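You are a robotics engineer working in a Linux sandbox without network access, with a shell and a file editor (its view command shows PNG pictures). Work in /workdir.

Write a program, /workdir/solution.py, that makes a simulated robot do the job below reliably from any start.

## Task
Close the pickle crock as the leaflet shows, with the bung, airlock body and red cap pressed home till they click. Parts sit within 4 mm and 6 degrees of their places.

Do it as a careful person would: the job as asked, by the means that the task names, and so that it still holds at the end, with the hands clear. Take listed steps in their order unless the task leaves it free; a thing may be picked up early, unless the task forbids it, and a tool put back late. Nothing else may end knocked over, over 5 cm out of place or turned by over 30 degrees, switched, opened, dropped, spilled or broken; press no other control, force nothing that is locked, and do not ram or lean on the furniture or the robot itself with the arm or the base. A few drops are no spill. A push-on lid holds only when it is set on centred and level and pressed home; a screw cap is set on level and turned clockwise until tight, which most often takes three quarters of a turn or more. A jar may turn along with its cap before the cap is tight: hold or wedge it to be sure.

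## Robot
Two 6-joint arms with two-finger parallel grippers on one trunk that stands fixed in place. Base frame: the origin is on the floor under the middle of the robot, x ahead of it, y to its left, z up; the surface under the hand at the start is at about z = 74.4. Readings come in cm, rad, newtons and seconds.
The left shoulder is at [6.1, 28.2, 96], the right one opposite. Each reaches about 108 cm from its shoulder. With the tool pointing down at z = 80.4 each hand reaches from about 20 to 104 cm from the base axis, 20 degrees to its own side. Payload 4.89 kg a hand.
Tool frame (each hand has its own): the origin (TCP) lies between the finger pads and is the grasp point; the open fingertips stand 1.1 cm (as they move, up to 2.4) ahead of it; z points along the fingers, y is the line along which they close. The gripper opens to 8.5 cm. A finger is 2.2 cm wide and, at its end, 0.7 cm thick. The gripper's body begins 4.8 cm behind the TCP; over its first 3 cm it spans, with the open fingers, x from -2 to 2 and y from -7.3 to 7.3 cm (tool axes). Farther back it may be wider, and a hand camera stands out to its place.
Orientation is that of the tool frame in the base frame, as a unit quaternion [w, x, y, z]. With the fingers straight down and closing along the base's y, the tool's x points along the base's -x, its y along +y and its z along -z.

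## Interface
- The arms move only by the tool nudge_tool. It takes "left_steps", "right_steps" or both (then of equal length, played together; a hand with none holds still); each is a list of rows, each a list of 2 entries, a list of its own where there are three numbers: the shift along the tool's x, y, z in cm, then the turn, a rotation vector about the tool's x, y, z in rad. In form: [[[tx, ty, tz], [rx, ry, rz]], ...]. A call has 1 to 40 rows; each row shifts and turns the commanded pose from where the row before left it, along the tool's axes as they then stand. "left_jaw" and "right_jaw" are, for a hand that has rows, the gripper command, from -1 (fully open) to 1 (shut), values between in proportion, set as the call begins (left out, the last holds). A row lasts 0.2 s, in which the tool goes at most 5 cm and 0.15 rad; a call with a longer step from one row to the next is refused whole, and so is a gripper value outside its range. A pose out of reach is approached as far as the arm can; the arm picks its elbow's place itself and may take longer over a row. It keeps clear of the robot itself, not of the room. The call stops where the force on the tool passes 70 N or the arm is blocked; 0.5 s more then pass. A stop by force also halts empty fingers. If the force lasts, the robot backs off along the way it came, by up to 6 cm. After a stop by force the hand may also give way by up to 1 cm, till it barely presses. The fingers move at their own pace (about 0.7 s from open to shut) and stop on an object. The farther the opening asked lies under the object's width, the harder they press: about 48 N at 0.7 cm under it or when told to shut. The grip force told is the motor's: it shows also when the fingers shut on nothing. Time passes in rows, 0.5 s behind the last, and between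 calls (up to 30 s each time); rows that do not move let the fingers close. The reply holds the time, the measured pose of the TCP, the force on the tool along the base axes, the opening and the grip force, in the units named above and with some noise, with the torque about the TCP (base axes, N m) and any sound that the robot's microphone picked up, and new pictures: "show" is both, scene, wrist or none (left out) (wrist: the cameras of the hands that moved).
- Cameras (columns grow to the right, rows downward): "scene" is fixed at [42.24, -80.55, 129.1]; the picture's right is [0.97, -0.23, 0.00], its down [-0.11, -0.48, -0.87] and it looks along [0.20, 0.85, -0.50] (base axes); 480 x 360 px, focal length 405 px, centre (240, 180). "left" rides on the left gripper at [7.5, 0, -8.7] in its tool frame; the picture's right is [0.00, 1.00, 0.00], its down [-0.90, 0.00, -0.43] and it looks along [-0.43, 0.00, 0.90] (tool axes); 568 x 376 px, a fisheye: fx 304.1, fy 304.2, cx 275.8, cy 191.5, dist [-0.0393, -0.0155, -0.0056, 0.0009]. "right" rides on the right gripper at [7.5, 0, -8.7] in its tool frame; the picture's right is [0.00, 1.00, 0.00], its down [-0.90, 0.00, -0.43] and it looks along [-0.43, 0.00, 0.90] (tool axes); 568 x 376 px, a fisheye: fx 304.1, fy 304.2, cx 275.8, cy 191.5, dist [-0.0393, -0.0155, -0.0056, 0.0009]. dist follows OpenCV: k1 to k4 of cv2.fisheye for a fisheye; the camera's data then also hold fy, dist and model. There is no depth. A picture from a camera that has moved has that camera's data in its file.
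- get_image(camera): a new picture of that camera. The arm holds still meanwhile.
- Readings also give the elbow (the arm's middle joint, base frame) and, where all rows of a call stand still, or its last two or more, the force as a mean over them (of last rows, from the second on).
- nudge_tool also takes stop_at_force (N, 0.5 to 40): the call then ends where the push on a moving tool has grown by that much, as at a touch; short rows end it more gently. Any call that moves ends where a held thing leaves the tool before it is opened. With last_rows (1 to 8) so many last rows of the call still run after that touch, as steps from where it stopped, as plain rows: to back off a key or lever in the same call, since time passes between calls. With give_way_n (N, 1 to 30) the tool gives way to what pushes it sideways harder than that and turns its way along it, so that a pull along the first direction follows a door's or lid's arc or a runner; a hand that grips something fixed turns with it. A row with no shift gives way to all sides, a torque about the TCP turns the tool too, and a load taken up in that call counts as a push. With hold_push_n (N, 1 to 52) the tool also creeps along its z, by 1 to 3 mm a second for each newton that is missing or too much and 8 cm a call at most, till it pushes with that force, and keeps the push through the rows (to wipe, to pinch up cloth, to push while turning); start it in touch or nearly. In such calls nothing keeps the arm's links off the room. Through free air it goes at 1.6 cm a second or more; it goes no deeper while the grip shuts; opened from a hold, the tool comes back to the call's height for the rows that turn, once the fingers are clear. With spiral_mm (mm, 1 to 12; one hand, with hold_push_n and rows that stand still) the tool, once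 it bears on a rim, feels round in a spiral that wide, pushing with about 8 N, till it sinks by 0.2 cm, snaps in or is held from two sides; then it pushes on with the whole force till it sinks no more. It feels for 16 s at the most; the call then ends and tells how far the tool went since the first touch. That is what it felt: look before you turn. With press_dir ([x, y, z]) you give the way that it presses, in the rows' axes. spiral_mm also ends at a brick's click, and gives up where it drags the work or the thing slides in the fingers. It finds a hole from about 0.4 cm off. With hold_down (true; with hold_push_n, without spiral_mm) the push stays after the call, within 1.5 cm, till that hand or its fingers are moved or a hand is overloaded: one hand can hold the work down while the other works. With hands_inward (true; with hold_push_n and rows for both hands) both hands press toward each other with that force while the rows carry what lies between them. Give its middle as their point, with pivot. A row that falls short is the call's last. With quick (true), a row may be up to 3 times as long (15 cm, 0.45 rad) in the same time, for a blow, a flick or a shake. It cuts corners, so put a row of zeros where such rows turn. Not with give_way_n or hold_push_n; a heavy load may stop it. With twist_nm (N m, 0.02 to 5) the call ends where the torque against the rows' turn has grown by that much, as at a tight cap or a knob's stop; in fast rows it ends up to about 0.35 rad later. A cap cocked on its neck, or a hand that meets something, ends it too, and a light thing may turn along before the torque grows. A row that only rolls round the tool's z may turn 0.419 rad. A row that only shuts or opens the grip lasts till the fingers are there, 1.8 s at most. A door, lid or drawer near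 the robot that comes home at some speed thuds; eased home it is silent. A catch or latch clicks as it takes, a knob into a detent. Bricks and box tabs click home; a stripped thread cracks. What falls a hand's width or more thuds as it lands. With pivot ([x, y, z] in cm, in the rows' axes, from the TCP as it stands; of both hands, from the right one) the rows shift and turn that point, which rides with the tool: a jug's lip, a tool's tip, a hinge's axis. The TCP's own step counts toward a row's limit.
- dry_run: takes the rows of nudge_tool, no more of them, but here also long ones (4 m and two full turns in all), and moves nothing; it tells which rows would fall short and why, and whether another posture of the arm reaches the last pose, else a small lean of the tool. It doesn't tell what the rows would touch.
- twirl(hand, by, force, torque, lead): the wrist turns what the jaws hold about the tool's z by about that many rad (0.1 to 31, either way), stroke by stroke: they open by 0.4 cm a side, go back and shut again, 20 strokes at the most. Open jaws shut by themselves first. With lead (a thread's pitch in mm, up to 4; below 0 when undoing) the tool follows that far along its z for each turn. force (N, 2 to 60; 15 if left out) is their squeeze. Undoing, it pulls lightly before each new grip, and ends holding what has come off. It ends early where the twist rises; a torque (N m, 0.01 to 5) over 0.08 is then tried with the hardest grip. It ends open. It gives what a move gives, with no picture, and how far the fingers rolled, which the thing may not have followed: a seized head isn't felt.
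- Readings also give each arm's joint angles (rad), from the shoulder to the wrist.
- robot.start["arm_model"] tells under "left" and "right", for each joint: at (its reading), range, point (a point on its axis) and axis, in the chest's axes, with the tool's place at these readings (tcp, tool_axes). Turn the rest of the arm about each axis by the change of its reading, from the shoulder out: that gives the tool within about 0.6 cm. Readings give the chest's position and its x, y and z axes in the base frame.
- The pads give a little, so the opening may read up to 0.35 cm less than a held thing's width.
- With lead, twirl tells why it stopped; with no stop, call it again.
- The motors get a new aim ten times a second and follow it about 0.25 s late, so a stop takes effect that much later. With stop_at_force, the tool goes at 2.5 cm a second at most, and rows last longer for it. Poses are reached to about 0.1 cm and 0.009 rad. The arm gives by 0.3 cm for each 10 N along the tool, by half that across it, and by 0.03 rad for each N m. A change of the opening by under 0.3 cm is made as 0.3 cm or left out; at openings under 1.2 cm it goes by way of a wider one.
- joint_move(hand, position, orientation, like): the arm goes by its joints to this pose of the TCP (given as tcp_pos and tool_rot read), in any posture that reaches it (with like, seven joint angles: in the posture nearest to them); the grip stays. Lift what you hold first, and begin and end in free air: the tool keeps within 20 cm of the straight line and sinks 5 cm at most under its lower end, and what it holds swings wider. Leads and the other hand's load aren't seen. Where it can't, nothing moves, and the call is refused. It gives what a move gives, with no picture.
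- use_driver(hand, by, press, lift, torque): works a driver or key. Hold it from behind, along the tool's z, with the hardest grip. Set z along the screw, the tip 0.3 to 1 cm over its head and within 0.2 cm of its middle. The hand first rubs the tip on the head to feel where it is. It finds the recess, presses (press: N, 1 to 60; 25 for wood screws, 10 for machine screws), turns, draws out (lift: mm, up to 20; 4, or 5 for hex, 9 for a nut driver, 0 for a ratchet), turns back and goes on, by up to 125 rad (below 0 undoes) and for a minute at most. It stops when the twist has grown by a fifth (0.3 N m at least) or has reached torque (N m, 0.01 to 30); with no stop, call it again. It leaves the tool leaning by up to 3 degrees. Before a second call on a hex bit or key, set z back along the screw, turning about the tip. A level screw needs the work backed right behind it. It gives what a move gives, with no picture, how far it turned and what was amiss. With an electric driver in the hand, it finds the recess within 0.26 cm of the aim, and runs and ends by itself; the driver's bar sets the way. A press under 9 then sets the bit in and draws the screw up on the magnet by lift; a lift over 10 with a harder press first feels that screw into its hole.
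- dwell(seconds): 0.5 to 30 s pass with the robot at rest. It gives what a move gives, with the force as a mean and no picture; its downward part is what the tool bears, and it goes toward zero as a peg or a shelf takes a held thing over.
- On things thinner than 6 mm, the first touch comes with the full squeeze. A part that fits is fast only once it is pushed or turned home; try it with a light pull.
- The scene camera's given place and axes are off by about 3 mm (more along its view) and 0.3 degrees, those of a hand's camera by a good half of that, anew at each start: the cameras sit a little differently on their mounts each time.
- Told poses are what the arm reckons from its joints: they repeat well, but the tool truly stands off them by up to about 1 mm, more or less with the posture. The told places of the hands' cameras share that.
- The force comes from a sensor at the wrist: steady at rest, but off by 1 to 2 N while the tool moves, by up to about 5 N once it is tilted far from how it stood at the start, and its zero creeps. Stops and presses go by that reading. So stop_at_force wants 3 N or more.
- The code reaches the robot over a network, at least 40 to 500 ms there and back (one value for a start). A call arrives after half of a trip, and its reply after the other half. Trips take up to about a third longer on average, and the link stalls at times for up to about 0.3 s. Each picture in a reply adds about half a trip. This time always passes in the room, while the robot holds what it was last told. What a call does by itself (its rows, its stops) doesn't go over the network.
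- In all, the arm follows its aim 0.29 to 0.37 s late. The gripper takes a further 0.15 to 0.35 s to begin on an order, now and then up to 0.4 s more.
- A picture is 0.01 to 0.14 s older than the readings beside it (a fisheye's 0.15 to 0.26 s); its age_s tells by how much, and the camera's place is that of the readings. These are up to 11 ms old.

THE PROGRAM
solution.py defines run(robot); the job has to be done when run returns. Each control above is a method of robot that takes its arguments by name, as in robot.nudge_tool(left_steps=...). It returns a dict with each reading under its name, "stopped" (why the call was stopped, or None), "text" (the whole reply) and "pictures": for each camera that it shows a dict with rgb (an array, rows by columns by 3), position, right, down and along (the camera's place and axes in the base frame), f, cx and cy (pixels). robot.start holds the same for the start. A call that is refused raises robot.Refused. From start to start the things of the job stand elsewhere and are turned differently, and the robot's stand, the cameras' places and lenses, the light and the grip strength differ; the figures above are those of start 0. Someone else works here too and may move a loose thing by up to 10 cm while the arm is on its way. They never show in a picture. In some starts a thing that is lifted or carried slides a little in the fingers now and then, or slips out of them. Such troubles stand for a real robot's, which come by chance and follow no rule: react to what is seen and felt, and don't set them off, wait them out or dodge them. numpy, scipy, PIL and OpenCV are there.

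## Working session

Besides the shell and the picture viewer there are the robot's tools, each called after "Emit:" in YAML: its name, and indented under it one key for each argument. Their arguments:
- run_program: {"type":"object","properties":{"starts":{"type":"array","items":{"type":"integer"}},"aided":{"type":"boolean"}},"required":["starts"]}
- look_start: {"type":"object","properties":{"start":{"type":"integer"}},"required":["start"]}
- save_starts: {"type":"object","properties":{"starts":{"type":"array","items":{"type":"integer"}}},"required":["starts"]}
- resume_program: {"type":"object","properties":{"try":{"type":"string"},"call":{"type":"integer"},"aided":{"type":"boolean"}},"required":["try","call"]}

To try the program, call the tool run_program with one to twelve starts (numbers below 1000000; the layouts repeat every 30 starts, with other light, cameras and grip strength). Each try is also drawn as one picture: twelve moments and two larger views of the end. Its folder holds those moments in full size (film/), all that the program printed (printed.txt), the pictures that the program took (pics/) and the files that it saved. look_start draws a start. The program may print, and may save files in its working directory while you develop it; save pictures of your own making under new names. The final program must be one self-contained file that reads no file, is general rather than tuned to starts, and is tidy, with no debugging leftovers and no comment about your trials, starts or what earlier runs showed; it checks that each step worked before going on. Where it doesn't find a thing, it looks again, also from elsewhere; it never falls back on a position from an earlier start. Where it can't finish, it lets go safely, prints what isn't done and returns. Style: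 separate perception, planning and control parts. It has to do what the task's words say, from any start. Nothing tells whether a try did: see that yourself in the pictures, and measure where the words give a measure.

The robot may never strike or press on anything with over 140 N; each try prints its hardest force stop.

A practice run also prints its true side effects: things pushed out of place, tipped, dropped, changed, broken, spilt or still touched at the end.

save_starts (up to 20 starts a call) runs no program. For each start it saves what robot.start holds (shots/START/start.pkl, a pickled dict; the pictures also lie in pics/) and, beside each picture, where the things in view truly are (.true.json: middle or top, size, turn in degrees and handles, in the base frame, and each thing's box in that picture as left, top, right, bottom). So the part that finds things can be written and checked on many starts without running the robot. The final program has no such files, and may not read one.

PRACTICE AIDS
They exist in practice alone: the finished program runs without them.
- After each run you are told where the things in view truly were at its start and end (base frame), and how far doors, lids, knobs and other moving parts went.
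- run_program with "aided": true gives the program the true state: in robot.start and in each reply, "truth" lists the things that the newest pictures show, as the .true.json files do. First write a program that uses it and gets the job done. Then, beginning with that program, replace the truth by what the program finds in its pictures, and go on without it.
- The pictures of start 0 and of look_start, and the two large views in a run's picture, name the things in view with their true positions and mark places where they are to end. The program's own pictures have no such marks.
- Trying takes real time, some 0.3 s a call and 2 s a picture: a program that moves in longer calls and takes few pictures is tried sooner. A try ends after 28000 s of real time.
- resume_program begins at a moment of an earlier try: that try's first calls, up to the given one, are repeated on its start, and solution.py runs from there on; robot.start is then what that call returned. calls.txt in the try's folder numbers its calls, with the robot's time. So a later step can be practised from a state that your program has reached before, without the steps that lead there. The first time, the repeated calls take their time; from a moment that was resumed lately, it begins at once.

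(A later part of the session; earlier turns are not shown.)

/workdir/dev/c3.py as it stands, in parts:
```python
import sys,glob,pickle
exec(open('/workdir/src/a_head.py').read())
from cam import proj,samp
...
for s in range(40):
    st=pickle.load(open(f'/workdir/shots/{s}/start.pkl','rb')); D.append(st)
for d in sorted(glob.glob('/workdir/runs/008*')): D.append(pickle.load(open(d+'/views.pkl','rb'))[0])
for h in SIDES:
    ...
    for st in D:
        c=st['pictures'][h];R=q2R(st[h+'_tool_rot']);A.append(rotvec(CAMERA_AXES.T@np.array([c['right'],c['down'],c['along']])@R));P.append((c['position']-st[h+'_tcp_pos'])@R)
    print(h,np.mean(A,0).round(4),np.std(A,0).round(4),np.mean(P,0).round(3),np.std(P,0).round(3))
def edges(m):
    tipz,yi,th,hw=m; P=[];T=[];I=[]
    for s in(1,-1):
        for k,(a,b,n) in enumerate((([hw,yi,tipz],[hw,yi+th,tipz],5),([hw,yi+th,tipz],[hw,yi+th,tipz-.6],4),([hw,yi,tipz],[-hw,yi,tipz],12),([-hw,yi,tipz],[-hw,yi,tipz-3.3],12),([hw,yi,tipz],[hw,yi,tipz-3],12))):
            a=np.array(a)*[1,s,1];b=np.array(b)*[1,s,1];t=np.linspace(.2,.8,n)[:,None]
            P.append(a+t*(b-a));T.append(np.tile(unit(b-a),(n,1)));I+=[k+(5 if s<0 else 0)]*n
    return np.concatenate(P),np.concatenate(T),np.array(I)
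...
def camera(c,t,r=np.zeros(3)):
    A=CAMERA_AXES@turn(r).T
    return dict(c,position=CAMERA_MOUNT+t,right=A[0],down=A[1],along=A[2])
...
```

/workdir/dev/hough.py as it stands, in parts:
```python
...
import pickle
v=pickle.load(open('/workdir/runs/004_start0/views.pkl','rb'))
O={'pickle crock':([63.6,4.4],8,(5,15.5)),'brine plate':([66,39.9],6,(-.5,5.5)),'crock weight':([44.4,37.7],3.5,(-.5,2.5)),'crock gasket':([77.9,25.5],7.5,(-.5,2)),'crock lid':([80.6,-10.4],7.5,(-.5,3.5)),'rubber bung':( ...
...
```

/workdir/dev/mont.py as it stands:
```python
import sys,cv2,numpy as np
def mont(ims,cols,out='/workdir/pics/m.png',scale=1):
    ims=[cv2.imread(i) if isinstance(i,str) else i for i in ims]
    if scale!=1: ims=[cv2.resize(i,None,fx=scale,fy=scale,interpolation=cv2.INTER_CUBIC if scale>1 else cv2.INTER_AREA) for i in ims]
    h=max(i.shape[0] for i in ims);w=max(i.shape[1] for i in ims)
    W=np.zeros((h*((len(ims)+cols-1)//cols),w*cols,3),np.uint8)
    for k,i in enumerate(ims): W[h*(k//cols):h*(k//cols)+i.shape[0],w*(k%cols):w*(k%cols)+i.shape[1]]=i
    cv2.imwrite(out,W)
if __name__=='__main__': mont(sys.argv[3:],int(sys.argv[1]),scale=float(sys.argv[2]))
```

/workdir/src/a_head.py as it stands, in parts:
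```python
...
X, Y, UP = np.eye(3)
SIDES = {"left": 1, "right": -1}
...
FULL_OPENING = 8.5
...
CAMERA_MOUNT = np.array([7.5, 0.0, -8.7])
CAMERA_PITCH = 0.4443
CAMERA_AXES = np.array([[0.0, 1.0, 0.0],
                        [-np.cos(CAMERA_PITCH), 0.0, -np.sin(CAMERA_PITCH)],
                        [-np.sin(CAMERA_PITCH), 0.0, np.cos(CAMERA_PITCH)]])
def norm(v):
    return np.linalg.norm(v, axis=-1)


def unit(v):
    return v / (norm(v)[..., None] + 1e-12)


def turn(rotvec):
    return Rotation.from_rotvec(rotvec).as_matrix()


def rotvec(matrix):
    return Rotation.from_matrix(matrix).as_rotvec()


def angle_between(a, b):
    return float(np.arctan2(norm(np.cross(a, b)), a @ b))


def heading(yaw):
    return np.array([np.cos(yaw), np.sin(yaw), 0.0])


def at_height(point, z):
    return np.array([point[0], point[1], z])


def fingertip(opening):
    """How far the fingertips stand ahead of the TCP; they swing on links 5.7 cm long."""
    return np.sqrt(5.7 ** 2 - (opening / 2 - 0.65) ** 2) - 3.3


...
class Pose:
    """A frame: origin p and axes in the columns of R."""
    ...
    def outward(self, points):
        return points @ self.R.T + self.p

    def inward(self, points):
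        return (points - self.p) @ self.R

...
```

View /workdir/pics/m.png

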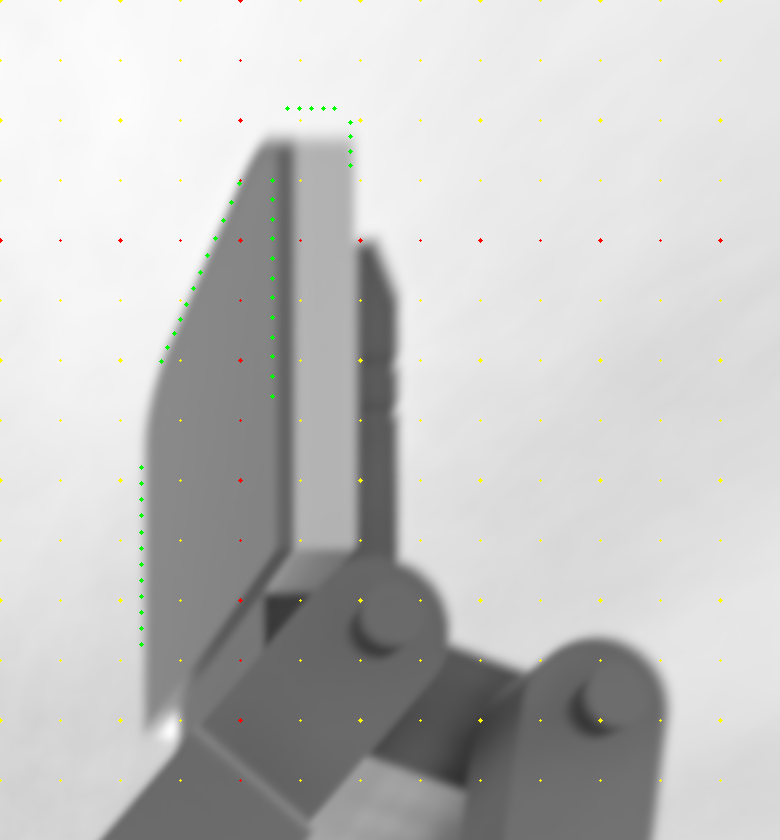

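```bash
cd /workdir; sed -i 's/CAMERA_PITCH = 0.4443/CAMERA_PITCH = 0.4447/' src/a_head.py; cat >> src/a_head.py <<'E'

    def turned(self, rotation, pivot):
        return Pose(pivot + rotation @ (self.p - pivot), rotation @ self.R)

    def times(self, other):
        return Pose(self.outward(other.p), self.R @ other.R)

    def inverse(self):
        return Pose(-self.p @ self.R, self.R.T)

    @property
    def axis(self):
        return self.R[:, 2]


@dataclass(frozen=True, eq=False)
class Shape:
    """A part as coaxial tubes (inner radius, outer radius, from z, to z), or as straight edges."""
    name: str
    colour: str = ""
    tubes: tuple = ()
    edges: tuple = ()

    @cached_property
    def radius(self):
        return max(tube[1] for tube in self.tubes)

    @cached_property
    def height(self):
        return max(tube[3] for tube in self.tubes)


def mirrored(edges):
    return tuple(np.array(edge) * [1, side, 1] for edge in edges for side in (1, -1))


CROCK = Shape("crock", "brown", ((0, 6.1, 0, 7.5), (5.5, 6.1, 7.5, 12.2), (5.5, 7.4, 12.2, 13.0),
                                 (6.9, 7.4, 13.0, 14.6)))
PLATE = Shape("brine plate", "white", ((0, 5.25, 0, 0.5), (0, 0.78, 0.5, 4.75), (0, 0.5, 4.75, 5.0)))
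WEIGHT = Shape("weight", "blue", ((0.9, 2.9, 0, 1.7),))
GASKET = Shape("gasket", "orange", ((5.55, 6.7, 0, 0.9),))
LID = Shape("lid", "brown", ((1.1, 6.7, 0, 0.8), (1.1, 2.1, 0.8, 2.7), (1.27, 2.1, 2.7, 2.9)))
BUNG = Shape("bung", "black", ((0.53, 1.03, 0, 1.2), (0.53, 1.7, 1.2, 2.3), (0.7, 1.7, 2.3, 2.5)))
BODY = Shape("airlock body", "glass", ((0, 0.5, 0, 2.0), (0, 1.75, 2.0, 2.4), (1.45, 1.75, 2.4, 7.2)))
FLOAT = Shape("float", "green", ((0.8, 1.1, 0, 2.9), (0, 1.1, 2.9, 3.2)))
CAP = Shape("red cap", "red", ((1.8, 2.15, 0, 0.9), (0, 2.15, 0.9, 1.4)))
HOLDER = Shape("airlock holder", "wood", ((0.6, 4.0, 0, 2.4),))

LEAFLET_HALF_WIDTH, LEAFLET_RUN, LEAFLET_HEIGHT, LEAFLET_DEPTH = 21.0, 13.4, 26.5, 19.3
LEAFLET = Shape("leaflet", "paper", edges=mirrored((
    ((0, 0, 0.2), (0, LEAFLET_HALF_WIDTH, 0.2)),
    ((0, LEAFLET_HALF_WIDTH, 0.2), (LEAFLET_RUN, LEAFLET_HALF_WIDTH, LEAFLET_HEIGHT)))))

# The outline of the open fingers as the hand camera sees it, in the tool frame.
FINGERS = Shape("fingers", edges=mirrored((
#FINGERS
    ((0.5, 4.27, 1.1), (-0.7, 4.27, 1.1)),
    ((-1.1, 4.31, 0.3), (-1.1, 4.33, -2.2)),
    ((1.1, 4.35, 0.83), (1.1, 4.8, 0.83)),
    ((1.1, 4.94, 0.7), (1.1, 4.96, 0.15)),
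    ((1.1, 5.3, -0.5), (1.1, 5.31, -2.5)),
    ((1.1, 5.85, -3.43), (1.1, 6.3, -3.58)),
    ((1.1, 7.55, -4.1), (1.1, 7.46, -5.0)),
#END
)))


@dataclass(frozen=True, eq=False)
class Thing:
    """A shape at a pose whose origin is the middle of its foot."""
    shape: Shape
    pose: Pose

    def point(self, along):
        return self.pose.p + along * self.pose.axis

    @property
    def middle(self):
        return self.point(self.shape.height / 2) if self.shape.tubes else self.pose.p

    @property
    def lean(self):
        return angle_between(self.pose.axis, UP)

    def shifted(self, shift):
        return Thing(self.shape, self.pose.shifted(shift))

    def turned(self, rotation, pivot=None):
        return Thing(self.shape, self.pose.turned(rotation, self.middle if pivot is None else pivot))

    def hull(self, count=16):
        """Points on the outer rims of all tubes."""
        ring = np.array([heading(a) for a in np.linspace(0, 2 * np.pi, count, endpoint=False)])
        return self.pose.outward(np.concatenate(
            [ring * outer + UP * z for _, outer, low, high in self.shape.tubes for z in (low, high)]))

    def resting(self, z):
        """The same thing raised or lowered so that it rests on the level z."""
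        return self.shifted(UP * (z - self.hull(48)[:, 2].min()))


def upright(shape, point, z):
    return Thing(shape, Pose(at_height(point, z), np.eye(3)))
E
cat > src/b_view.py <<'E'


# ======================================================================================
# Perception: cameras, edge fitting and finding things on the table
# ======================================================================================

TABLE_RGB = np.array([135.0, 158.0, 156.0])
FISHEYE_RADIUS = 0.96


@dataclass(frozen=True, eq=False)
class View:
    """A picture with its camera's pose (axes: right, down, along) and the hand that took it."""
    picture: dict
    camera: Pose
    tool: Pose
    opening: float

    def project(self, points):
        x, y, z = np.moveaxis(self.camera.inward(points), -1, 0)
        lens = self.picture
        off_axis = np.hypot(x, y) + 1e-9
        angle = np.minimum(np.arctan2(off_axis, z), 1.4)
        scale = angle * np.polyval([*lens["dist"][::-1], 1.0], angle ** 2) / off_axis
        return np.stack([lens["cx"] - 0.5 + lens["f"] * scale * x,
                         lens["cy"] - 0.5 + lens["fy"] * scale * y], -1)

    def in_frame(self, pixels):
        rows, columns = self.picture["rgb"].shape[:2]
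        centre = [self.picture["cx"], self.picture["cy"]]
        return ((pixels > 4).all(-1) & (pixels < [columns - 5, rows - 16]).all(-1)
                & (norm(pixels - centre) < FISHEYE_RADIUS * self.picture["f"]))

    def sees(self, points, blockers=()):
        """Which points lie in the picture and are hidden neither by the fingers nor by blockers."""
        pixels = self.project(points)
        seen = self.in_frame(pixels) & (sample(self.finger_mask, pixels) < 0.5)
        for blocker in blockers:
            seen &= ~hides(blocker, points, self.camera.p, grow=0.1)
        return seen

    @cached_property
    def finger_mask(self):
        mask = np.zeros(self.picture["rgb"].shape[:2], np.float32)
        tip, inner = fingertip(self.opening), self.opening / 2
        blocks = (((1.1, inner, inner + 0.7, tip), (1.1, inner, inner + 0.7, tip - 3.8)),
                  ((1.0, inner, inner + 1.2, tip - 0.9), (1.0, inner, inner + 1.2, tip - 3.8)),
                  ((1.3, inner, inner + 1.5, tip - 3.7), (1.5, inner, inner + 3.2, tip - 4.6),
                   (1.9, 0.7, 6.5, -6.5)))
        for side in (1, -1):
            for block in blocks:
                corners = np.array([[x, side * y, z] for half, near, far, z in block
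                                    for x in (half, -half) for y in (near, far)])
                pixels = self.project(self.tool.outward(corners)).round().astype(np.int32)
                cv2.fillConvexPoly(mask, cv2.convexHull(pixels), 1.0)
        return cv2.dilate(mask, np.ones((7, 7), np.uint8))

    @cached_property
    def colours(self):
        """The picture, balanced so that the worktop has its usual colour."""
        rgb = self.picture["rgb"].astype(np.float32)
        pixels = rgb[::4, ::4].reshape(-1, 3)
        bright = pixels[:, 1] > 0.6 * np.percentile(pixels[:, 1], 75)
        cool = pixels[:, 0] <= 1.03 * pixels[:, 1]
        chosen = bright & cool if (bright & cool).mean() > 0.05 else bright
        return cv2.GaussianBlur(rgb * (TABLE_RGB / np.median(pixels[chosen], 0)).astype(np.float32),
                                (0, 0), 0.7)

    @cached_property
    def edge_field(self):
        """Per pixel: how clearly it lies on an edge (0 to 1) times cos and sin of twice its normal."""
        image = np.sqrt(self.colours + 12) * 24
        gx = cv2.Sobel(image, cv2.CV_32F, 1, 0, scale=1 / 8)
        gy = cv2.Sobel(image, cv2.CV_32F, 0, 1, scale=1 / 8)
        tensor = np.dstack([(gx * gx - gy * gy).mean(-1), 2 * (gx * gy).mean(-1)])
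        strength = np.sqrt(norm(tensor))
        clarity = (strength / (cv2.dilate(strength, np.ones((5, 5), np.uint8)) + 1e-3)) ** 2
        clarity *= strength ** 2 / (strength ** 2 + 2.5 ** 2)
        return (unit(tensor) * clarity[..., None]).astype(np.float32)


def sample(image, pixels, interpolation=cv2.INTER_LINEAR):
    """Interpolated image values at an array of pixels."""
    grid = pixels.reshape(-1, pixels.shape[-2], 2).astype(np.float32)
    if not grid.size:
        return np.zeros(pixels.shape[:-1] + image.shape[2:])
    values = cv2.remap(image, grid, None, interpolation, borderMode=cv2.BORDER_REPLICATE)
    return values.reshape(pixels.shape[:-1] + image.shape[2:])


def hides(thing, points, eye, grow=-0.03):
    """Which points a round thing, grown by some margin, hides from an eye."""
    start = thing.pose.inward(points)
    ray = thing.pose.inward(eye) - start
    rise = np.where(abs(ray[..., 2]) < 1e-6, 1e-6, ray[..., 2])
    a = (ray[..., :2] ** 2).sum(-1) + 1e-12
    b = (ray[..., :2] * start[..., :2]).sum(-1)
    c = (start[..., :2] ** 2).sum(-1)
    hidden = np.zeros(points.shape[:-1], bool)
    for inner, outer, low, high in thing.shape.tubes:
        ends = (np.clip((low - grow - start[..., 2]) / rise, 0, 1),
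                np.clip((high + grow - start[..., 2]) / rise, 0, 1))
        first, last = np.minimum(*ends), np.maximum(*ends)
        entry, leave, closest = ((a * t + 2 * b) * t + c for t in (first, last, np.clip(-b / a, first, last)))
        hidden |= ((last > first) & (closest < (outer + grow) ** 2)
                   & (np.maximum(entry, leave) > max(inner - grow, 0) ** 2))
    return hidden


def rims(shape):
    """The circles (radius, z) at which the surface of a round shape bends outward."""
    circles = []
    for inner, outer, low, high in shape.tubes:
        for z, beyond in ((low, low - 0.01), (high, high + 0.01)):
            for radius in (outer, inner) if inner else (outer,):
                if not any(t[0] <= radius <= t[1] and t[2] < beyond < t[3] for t in shape.tubes):
                    circles.append((radius, z))
    return circles


def outline(thing, view, blockers=()):
    """Points on the visible edges of a thing and, for each, the edge's normal in the picture."""
    points, tangents = [], []
    lines = list(thing.shape.edges)
    eye = thing.pose.inward(view.camera.p)
    for _, outer, low, high in thing.shape.tubes:
        if norm(eye[:2]) > 1.2 * outer and high - low > 0.45:
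            for side in (1, -1):
                spoke = outer * heading(np.arctan2(eye[1], eye[0]) + side * np.arccos(outer / norm(eye[:2])))
                lines.append((spoke + UP * low, spoke + UP * high))
    for start, end in lines:
        seen_length = norm(np.cross(end - start, unit(eye - start)))
        count = int(np.clip(3 * seen_length, 1 if thing.shape.tubes else 8, 14))
        points.append(start + (np.arange(count)[:, None] + 0.5) / count * (end - start))
        tangents.append(np.tile(unit(end - start), (count, 1)))
    for radius, z in rims(thing.shape):
        angles = np.linspace(0, 2 * np.pi, int(32 * np.sqrt(radius)), endpoint=False)
        spokes = np.stack([np.cos(angles), np.sin(angles), 0 * angles], -1)
        points.append(radius * spokes + UP * z)
        tangents.append(np.cross(UP, spokes))
    points = thing.pose.outward(np.concatenate(points))
    tangents = np.concatenate(tangents) @ thing.pose.R.T
    if thing.shape is not FINGERS:
        seen = view.sees(points, blockers) & ~hides(thing, points, view.camera.p)
        points, tangents = points[seen], tangents[seen]
    direction = unit(view.project(points + 0.01 * tangents) - view.project(points))
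    return points, direction[:, ::-1] * [1, -1]


def edge_scores(thing, views, shifts, blockers=()):
    """For each shift of a thing, the share (0 to 1) of its outline that lies on picture edges."""
    total, count = np.zeros(len(shifts)), 12.0
    for view in views:
        points, normals = outline(thing, view, blockers)
        if len(points) < 6:
            continue
        field = sample(view.edge_field, view.project(points + shifts[:, None]))
        doubled = np.stack([normals[:, 0] ** 2 - normals[:, 1] ** 2, 2 * normals.prod(1)], -1)
        along = np.maximum((field * doubled).sum(-1), 0)
        weight = min(1.0, (40 / norm(view.camera.p - thing.middle)) ** 2)
        total += weight * (along ** 3 / ((field ** 2).sum(-1) + 1e-6)).sum(1)
        count += weight * len(points)
    return total / count


def edge_score(thing, views, blockers=()):
    return edge_scores(thing, views, np.zeros((1, 3)), blockers)[0]


def grid(reach, step, first=X, second=Y):
    """Shifts on a square grid, within a circle, in the plane of two directions."""
    ticks = np.arange(-round(reach / step), round(reach / step) + 1) * step
    shifts = (ticks[:, None, None] * first + ticks[None, :, None] * second).reshape(-1, 3)
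    return shifts[norm(shifts) < reach + step / 2]


def best_match(guesses, views, shifts, blockers=()):
    """The guess and shift whose outline matches the pictures best."""
    scores = np.array([edge_scores(guess, views, shifts, blockers) for guess in guesses])
    which, shift = np.unravel_index(scores.argmax(), scores.shape)
    return guesses[which].shifted(shifts[shift])


def edge_offsets(view, pixels, normals, reach):
    """Along each normal: how far the nearest clear edge lies (px), and how much to trust it."""
    steps = np.arange(-reach - 1, reach + 1.01, 0.25)
    profile = sample(view.colours, pixels[:, None] + steps[:, None] * normals[:, None], cv2.INTER_CUBIC)
    slope = norm(profile[:, 6:] - profile[:, :-6]) / 2.6
    steps = steps[4:-4]
    before, here, after = slope[:, :-2], slope[:, 1:-1], slope[:, 2:]
    peaks = np.where((here >= before) & (here > after), here, 0)
    pick = np.arange(len(pixels)), (np.sqrt(peaks) * np.exp(-(steps / reach) ** 2)).argmax(1)
    bend = np.minimum(before[pick] - 2 * here[pick] + after[pick], -1e-6)
    offsets = steps[pick] + 0.25 * np.clip((before[pick] - after[pick]) / (2 * bend), -0.5, 0.5)
    return offsets, peaks[pick] ** 2 / (peaks[pick] ** 2 + 5.0 ** 2)


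def refine(thing, views, freedom, blockers=(), frame=np.eye(3), pivot=None, prior=None):
    """Fit a thing's outline to the picture edges.

    freedom holds how far it may plausibly lie from the prior: three shifts along and three
    turns about the axes of frame; a zero locks that motion.
    """
    free = np.flatnonzero(freedom)
    stiffness = np.diag(1 / np.array(freedom, float)[free] ** 2)
    pivot = thing.pose.inward(thing.middle if pivot is None else pivot)
    home = (prior or thing).pose
    for reach in (3.0, 2.5, 2.0, 2.0):
        centre = thing.pose.outward(pivot)
        rows, offsets, trust = [], [], []
        for view in views:
            points, normals = outline(thing, view, blockers)
            if len(points) < 6:
                continue
            pixels = view.project(points)
            motions = [frame[:, k] if k < 3 else np.cross(frame[:, k - 3], points - centre) for k in free]
            rows.append(np.stack([((view.project(points + 1e-3 * motion) - pixels) * normals).sum(1) / 1e-3
                                  for motion in motions], 1))
            found = edge_offsets(view, pixels, normals, reach)
            offsets.append(found[0])
            trust.append(found[1])
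        if not rows:
            return thing
        rows, offsets, trust = np.concatenate(rows), np.concatenate(offsets), np.concatenate(trust)
        gone = np.concatenate([(centre - home.outward(pivot)) @ frame,
                               rotvec(thing.pose.R @ home.R.T) @ frame])[free]
        step = np.zeros(6)
        for scale in (2.0, 1.2, 0.8, 0.6, 0.5):
            weighted = rows.T * (trust / (1 + ((offsets - rows @ step[free]) / scale) ** 2) ** 1.5)
            step[free] = np.linalg.solve(weighted @ rows + stiffness, weighted @ offsets - stiffness @ gone)
        thing = thing.turned(turn(frame @ step[3:]), centre).shifted(frame @ step[:3])
    return thing


def told_camera(picture):
    axes = np.array([picture["right"], picture["down"], picture["along"]], float).T
    return Pose(np.array(picture["position"], float), Rotation.from_matrix(axes).as_matrix())


def find_mount(pictures):
    """The true pose of a hand camera in its tool frame, from pictures of the open fingers."""
    nominal, tool = Pose(CAMERA_MOUNT, CAMERA_AXES.T), Pose(np.zeros(3), np.eye(3))
    views = [View(picture, nominal, tool, FULL_OPENING) for picture in pictures]
    sight = unit(CAMERA_MOUNT)
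    guesses = [Thing(FINGERS, tool.shifted(sight * depth)) for depth in np.arange(-0.6, 0.61, 0.15)]
    fingers = best_match(guesses, views[:3], grid(0.55, 0.05, Y, np.cross(Y, sight)))
    fingers = refine(fingers, views, (1, 1, 1, 5e-4, 5e-4, 5e-4), pivot=CAMERA_MOUNT)
    return fingers.pose.inverse().times(nominal)
E
cat > dev/lib.py <<'E'
import glob,pickle,sys,json,time,types
import numpy as np
src=''.join(open(f).read() for f in sorted(glob.glob('/workdir/src/*.py')))
open('/workdir/dev/sol.py','w').write(src)
from sol import *
import sol
from mont import mont
np.set_printoptions(suppress=True,precision=3,linewidth=170)
def q2R(q): return Rotation.from_quat([q[1],q[2],q[3],q[0]]).as_matrix()
TOLD={'left':np.array([7.409,.028,-8.643]),'right':np.array([7.659,.072,-8.795])}
NAMES={'pickle crock':CROCK,'brine plate':PLATE,'crock weight':WEIGHT,'crock gasket':GASKET,'crock lid':LID,'airlock float':FLOAT,'rubber bung':BUNG,'airlock body':BODY,'airlock cap':CAP,'airlock holder':HOLDER}
def mkview(pic,h,mount,w=8.5):
    tool=told_camera(pic).times(Pose(TOLD[h],CAMERA_AXES.T).inverse())
    return View(pic,tool.times(mount),tool,w)
def tthing(t):
    sh=NAMES[t['name']]; R=turn(UP*np.radians(t['yaw']))@turn(X*np.radians(-t['tilt'])) if t['tilt']>20 else np.eye(3)
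    return Thing(sh,Pose(np.array(t['centre'])-R[:,2]*sh.height/2,R))
def tablez(T): return np.mean([t['centre'][2]-t['size'][2]/2 for t in T if t['tilt']==0 and t['name'] in NAMES and t['foot_top_z'][0]<76])
def draw(view,things,blockers=(),s=1,im=None,col=(0,255,255),crop=None):
    if im is None: im=cv2.resize(view.picture['rgb'][...,::-1],None,fx=s,fy=s,interpolation=cv2.INTER_CUBIC)
    for t in things:
        for p in view.project(outline(t,view,blockers)[0]): cv2.circle(im,tuple((((p+.5)*s-.5)*16).astype(int).tolist()),12 if s>1.5 else 6,col,-1,cv2.LINE_AA,4)
    if crop is not None:
        c=view.project(things[0].middle)*s; im=cv2.getRectSubPix(im,(crop,crop),tuple(c.tolist()))
    return im
def survey(d):
    v=pickle.load(open(d+'/views.pkl','rb')); V=[]
    for h in SIDES:
        m=find_mount([r['pictures'][h] for r in v]); V+=[mkview(r['pictures'][h],h,m) for r in v]
    T={(t['name'],round(t['centre'][0]/3),round(t['centre'][1]/3)):t for r in v for t in r['truth']}
    return V,list(T.values())
E
cat > dev/c4.py <<'E'
from lib import *
D=[pickle.load(open(f'/workdir/shots/{s}/start.pkl','rb')) for s in range(40)]+[pickle.load(open(d+'/views.pkl','rb'))[0] for d in sorted(glob.glob('/workdir/runs/008*'))]
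pics=[(h,st['pictures'][h]) for st in D for h in SIDES]
E=np.array(FINGERS.edges[::2]); I=Pose(np.zeros(3),np.eye(3))
for it in range(3):
    object.__setattr__(FINGERS,'edges',mirrored(E))
    M=[find_mount([p]) for h,p in pics]; t=np.array([m.p-CAMERA_MOUNT for m in M]); print(np.mean(t,0),np.median(t,0),t.std(0),abs(t).max(0),np.std([rotvec(m.R@CAMERA_AXES) for m in M],0))
    O=[]
    for m,(h,p) in zip(M,pics):
        v=View(p,m,I,8.5);P,n=outline(Thing(FINGERS,I),v);O.append(edge_offsets(v,v.project(P),n,2.5)[0])
    O=np.array(O); o=np.median(O,0); print(np.median(abs(O-o)), abs(o).max())
    v=View(p,Pose(CAMERA_MOUNT+t.mean(0),CAMERA_AXES.T),I,8.5);P,n=outline(Thing(FINGERS,I),v)
    for k in range(len(E)):
        sl=slice(16*k,16*k+8); oo=(o[sl]-o[16*k+8:16*k+16])/2
        d=unit(np.cross(X,E[k][1]-E[k][0])) if k else UP
        g=((v.project(P[sl]+.01*d)-v.project(P[sl]))*n[sl]).sum(1)/.01
        c=np.polyfit((np.arange(8)+.5)/8,oo/g,1); E[k][0]+=d*c[1]; E[k][1]+=d*c.sum()
    E-=t.mean(0)*[1,0,1]
txt=''.join('    (%s, %s),\n'%tuple(tuple(round(float(x),3) for x in p) for p in e) for e in E);print(txt)
s=open('/workdir/src/a_head.py').read();s=s[:s.index('#FINGERS')+9]+txt+s[s.index('#END'):];open('/workdir/src/a_head.py','w').write(s)
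E
cat > dev/c5.py <<'E'
from lib import *
ER={};E1={h:[] for h in SIDES}
for d in sorted(glob.glob('/workdir/runs/008*')):
    V,T=survey(d); z=tablez(T); things=[tthing(t) for t in T if t['name'] in NAMES and 'holder' not in t['name']]; things=[t.resting(z) for t in things]; cr=[t for t in things if t.shape is CROCK]
    eh={h:[] for h in SIDES}
    for t in things:
        b=cr if t.shape is not CROCK else ()
        f=refine(t,V,(1,1,1,0,0,0),b); ER.setdefault(t.shape.name,[]).append([*(f.pose.p-t.pose.p),edge_score(f,V,b)])
        if t.shape in(CROCK,GASKET,PLATE,WEIGHT,CAP):
          for h,vv in (('left',V[:5]),('right',V[5:])): eh[h].append(refine(t,vv,(1,1,1,0,0,0),b).pose.p-t.pose.p)
    for h in SIDES: E1[h].append(np.median(eh[h],0))
for k,e in {**ER,**E1}.items(): print(k,np.mean(e,0),np.std(e,0))
E
cd dev; time python3 c4.py; time python3 c5.py
```

```text
Traceback (most recent call last):
  File "/workdir/dev/c4.py", line 7, in <module>
    M=[find_mount([p]) for h,p in pics]; t=np.array([m.p-CAMERA_MOUNT for m in M]); print(np.mean(t,0),np.median(t,0),t.std(0),abs(t).max(0),np.std([rotvec(m.R@CAMERA_AXES) for m in M],0))
       ~~~~~~~~~~^^^^^
  File "/workdir/dev/sol.py", line 427, in find_mount
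    fingers = refine(fingers, views, (1, 1, 1, 5e-4, 5e-4, 5e-4), pivot=CAMERA_MOUNT)
  File "/workdir/dev/sol.py", line 399, in refine
    found = edge_offsets(view, pixels, normals, reach)
  File "/workdir/dev/sol.py", line 374, in edge_offsets
    offsets = steps[pick] + 0.25 * np.clip((before[pick] - after[pick]) / (2 * bend), -0.5, 0.5)
              ~~~~~^^^^^^
IndexError: too many indices for array: array is 1-dimensional, but 2 were indexed

real	0m0.649s
user	0m0.623s
sys	0m0.144s
Traceback (most recent call last):
  File "/workdir/dev/c5.py", line 4, in <module>
    V,T=survey(d); z=tablez(T); things=[tthing(t) for t in T if t['name'] in NAMES and 'holder' not in t['name']]; things=[t.resting(z) for t in things]; cr=[t for t in things if t.shape is CROCK]
        ~~~~~~^^^
  File "/workdir/dev/lib.py", line 29, in survey
    m=find_mount([r['pictures'][h] for r in v]); V+=[mkview(r['pictures'][h],h,m) for r in v]
  File "/workdir/dev/sol.py", line 427, in find_mount
    fingers = refine(fingers, views, (1, 1, 1, 5e-4, 5e-4, 5e-4), pivot=CAMERA_MOUNT)
  File "/workdir/dev/sol.py", line 399, in refine
    found = edge_offsets(view, pixels, normals, reach)
  File "/workdir/dev/sol.py", line 374, in edge_offsets
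    offsets = steps[pick] + 0.25 * np.clip((before[pick] - after[pick]) / (2 * bend), -0.5, 0.5)
              ~~~~~^^^^^^
IndexError: too many indices for array: array is 1-dimensional, but 2 were indexed

real	0m0.664s
user	0m0.763s
sys	0m0.045s
```

```bash
cd /workdir; sed -i 's/offsets = steps\[pick\] + /offsets = steps[pick[1]] + /' src/b_view.py; cd dev; time python3 c4.py; time python3 c5.py
```

```text
[ 0.028  0.005 -0.031] [ 0.024  0.005 -0.019] [0.141 0.092 0.187] [0.337 0.243 0.52 ] [0. 0. 0.]
0.17104254534933716 0.836540374904871
[-0.     0.005  0.001] [-0.002  0.005  0.011] [0.141 0.092 0.186] [0.363 0.234 0.541] [0. 0. 0.]
0.16748627123888582 0.22585976868867874
[-0.     0.005  0.001] [-0.002  0.005  0.011] [0.141 0.092 0.186] [0.363 0.235 0.541] [0. 0. 0.]
0.16725303581915796 0.23032779153436422
    ((0.472, 4.27, 1.136), (-0.728, 4.27, 1.132)),
    ((-1.128, 4.299, 0.329), (-1.128, 4.294, -2.171)),
    ((1.072, 4.35, 0.85), (1.072, 4.8, 0.86)),
    ((1.072, 4.955, 0.73), (1.072, 4.955, 0.179)),
    ((1.072, 5.315, -0.471), (1.072, 5.318, -2.471)),
    ((1.072, 5.854, -3.39), (1.072, 6.299, -3.554)),
    ((1.072, 7.555, -4.071), (1.072, 7.443, -4.969)),

crock [-0.02  -0.001 -0.044  0.355] [0.077 0.065 0.082 0.021]
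brine plate [-0.021  0.011 -0.099  0.463] [0.068 0.062 0.098 0.023]
weight [-0.056  0.003 -0.098  0.519] [0.114 0.07  0.13  0.036]
gasket [-0.039  0.029 -0.08   0.603] [0.09  0.068 0.076 0.02 ]
lid [-0.006 -0.009 -0.083  0.448] [0.121 0.092 0.115 0.025]
float [-0.018 -0.028 -0.15   0.408] [0.102 0.069 0.105 0.032]
bung [-0.048  0.003 -0.086  0.406] [0.1   0.07  0.102 0.073]
airlock body [-0.034 -0.021 -0.138  0.205] [0.133 0.076 0.115 0.057]
red cap [-0.037 -0.045 -0.208  0.525] [0.077 0.085 0.099 0.046]
left [ 0.    -0.017 -0.186] [0.088 0.071 0.045]
right [-0.053  0.056 -0.087] [0.089 0.096 0.104]
real	0m28.718s
user	0m26.062s
sys	0m2.324s

real	0m20.491s
user	0m20.154s
sys	0m0.112s
```

```bash
cd /workdir/dev; cat > c6.py <<'E'
from lib import *
v=pickle.load(open('/workdir/runs/004_start0/views.pkl','rb'));st=pickle.load(open('/workdir/shots/0/start.pkl','rb'))
M={h:find_mount([st['pictures'][h]]) for h in SIDES}
T={t['name']:t for t in json.load(open('/workdir/shots/0/pics/000_scene.true.json'))['things']}
ims=[]
for n,ps in v.items():
    if 'holder' in n: continue
    h='left' if n in('brine plate','crock weight','crock gasket','pickle crock') else 'right'
    t=tthing(T[n]).resting(74.42); V=[mkview(p,h,M[h]) for p in ps]
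    f=refine(t,V,(1,1,1,0,0,.1 if t.shape is BODY else 0)); print(n,f.pose.p-t.pose.p,[refine(t,[w],(1,1,1,0,0,0)).pose.p-t.pose.p for w in V[:2]],[round(edge_score(f,[w]),2) for w in V])
    for w in V[:3 if t.shape is CROCK else 2]:
        s=170/(t.shape.radius if t.shape not in(BODY,FLOAT,BUNG) else t.shape.height*.7)*norm(w.camera.p-f.point(f.shape.height))/304
        ims.append(draw(w,[f],s=s,crop=380))
mont(ims,5)
E
python3 c6.py
```

```text
brine plate [ 0.008  0.093 -0.043] [array([-0.005,  0.098, -0.113]), array([ 0.09 ,  0.089, -0.106])] [np.float64(0.49), np.float64(0.49)]
crock weight [ 0.061  0.074 -0.036] [array([ 0.032,  0.063, -0.216]), array([ 0.183,  0.066, -0.157])] [np.float64(0.56), np.float64(0.41)]
crock gasket [0.053 0.081 0.016] [array([0.028, 0.072, 0.068]), array([ 0.122,  0.129, -0.068])] [np.float64(0.57), np.float64(0.53)]
pickle crock [ 0.04   0.062 -0.05 ] [array([-0.03 ,  0.059, -0.191]), array([ 0.053,  0.084, -0.015])] [np.float64(0.3), np.float64(0.32), np.float64(0.26)]
airlock body [-0.066 -0.042 -0.035] [array([-0.059, -0.024, -0.232]), array([ 0.177, -0.042, -0.228])] [np.float64(0.33), np.float64(0.23), np.float64(0.18), np.float64(0.34), np.float64(0.24)]
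airlock cap [-0.01  -0.055  0.013] [array([-0.027, -0.057, -0.246]), array([ 0.315, -0.07 , -0.361])] [np.float64(0.5), np.float64(0.39)]
airlock float [ 0.124 -0.001 -0.223] [array([-0.015, -0.022,  0.238]), array([ 0.353,  0.001, -0.406])] [np.float64(0.38), np.float64(0.43)]
crock lid [ 0.009  0.042 -0.063] [array([-0.023,  0.043, -0.126]), array([ 0.083,  0.028, -0.104])] [np.float64(0.46), np.float64(0.5)]
rubber bung [-0.04   0.005 -0.002] [array([-0.037,  0.   , -0.253]), array([ 0.071,  0.35 , -0.313])] [np.float64(0.44), np.float64(0.39)]
```

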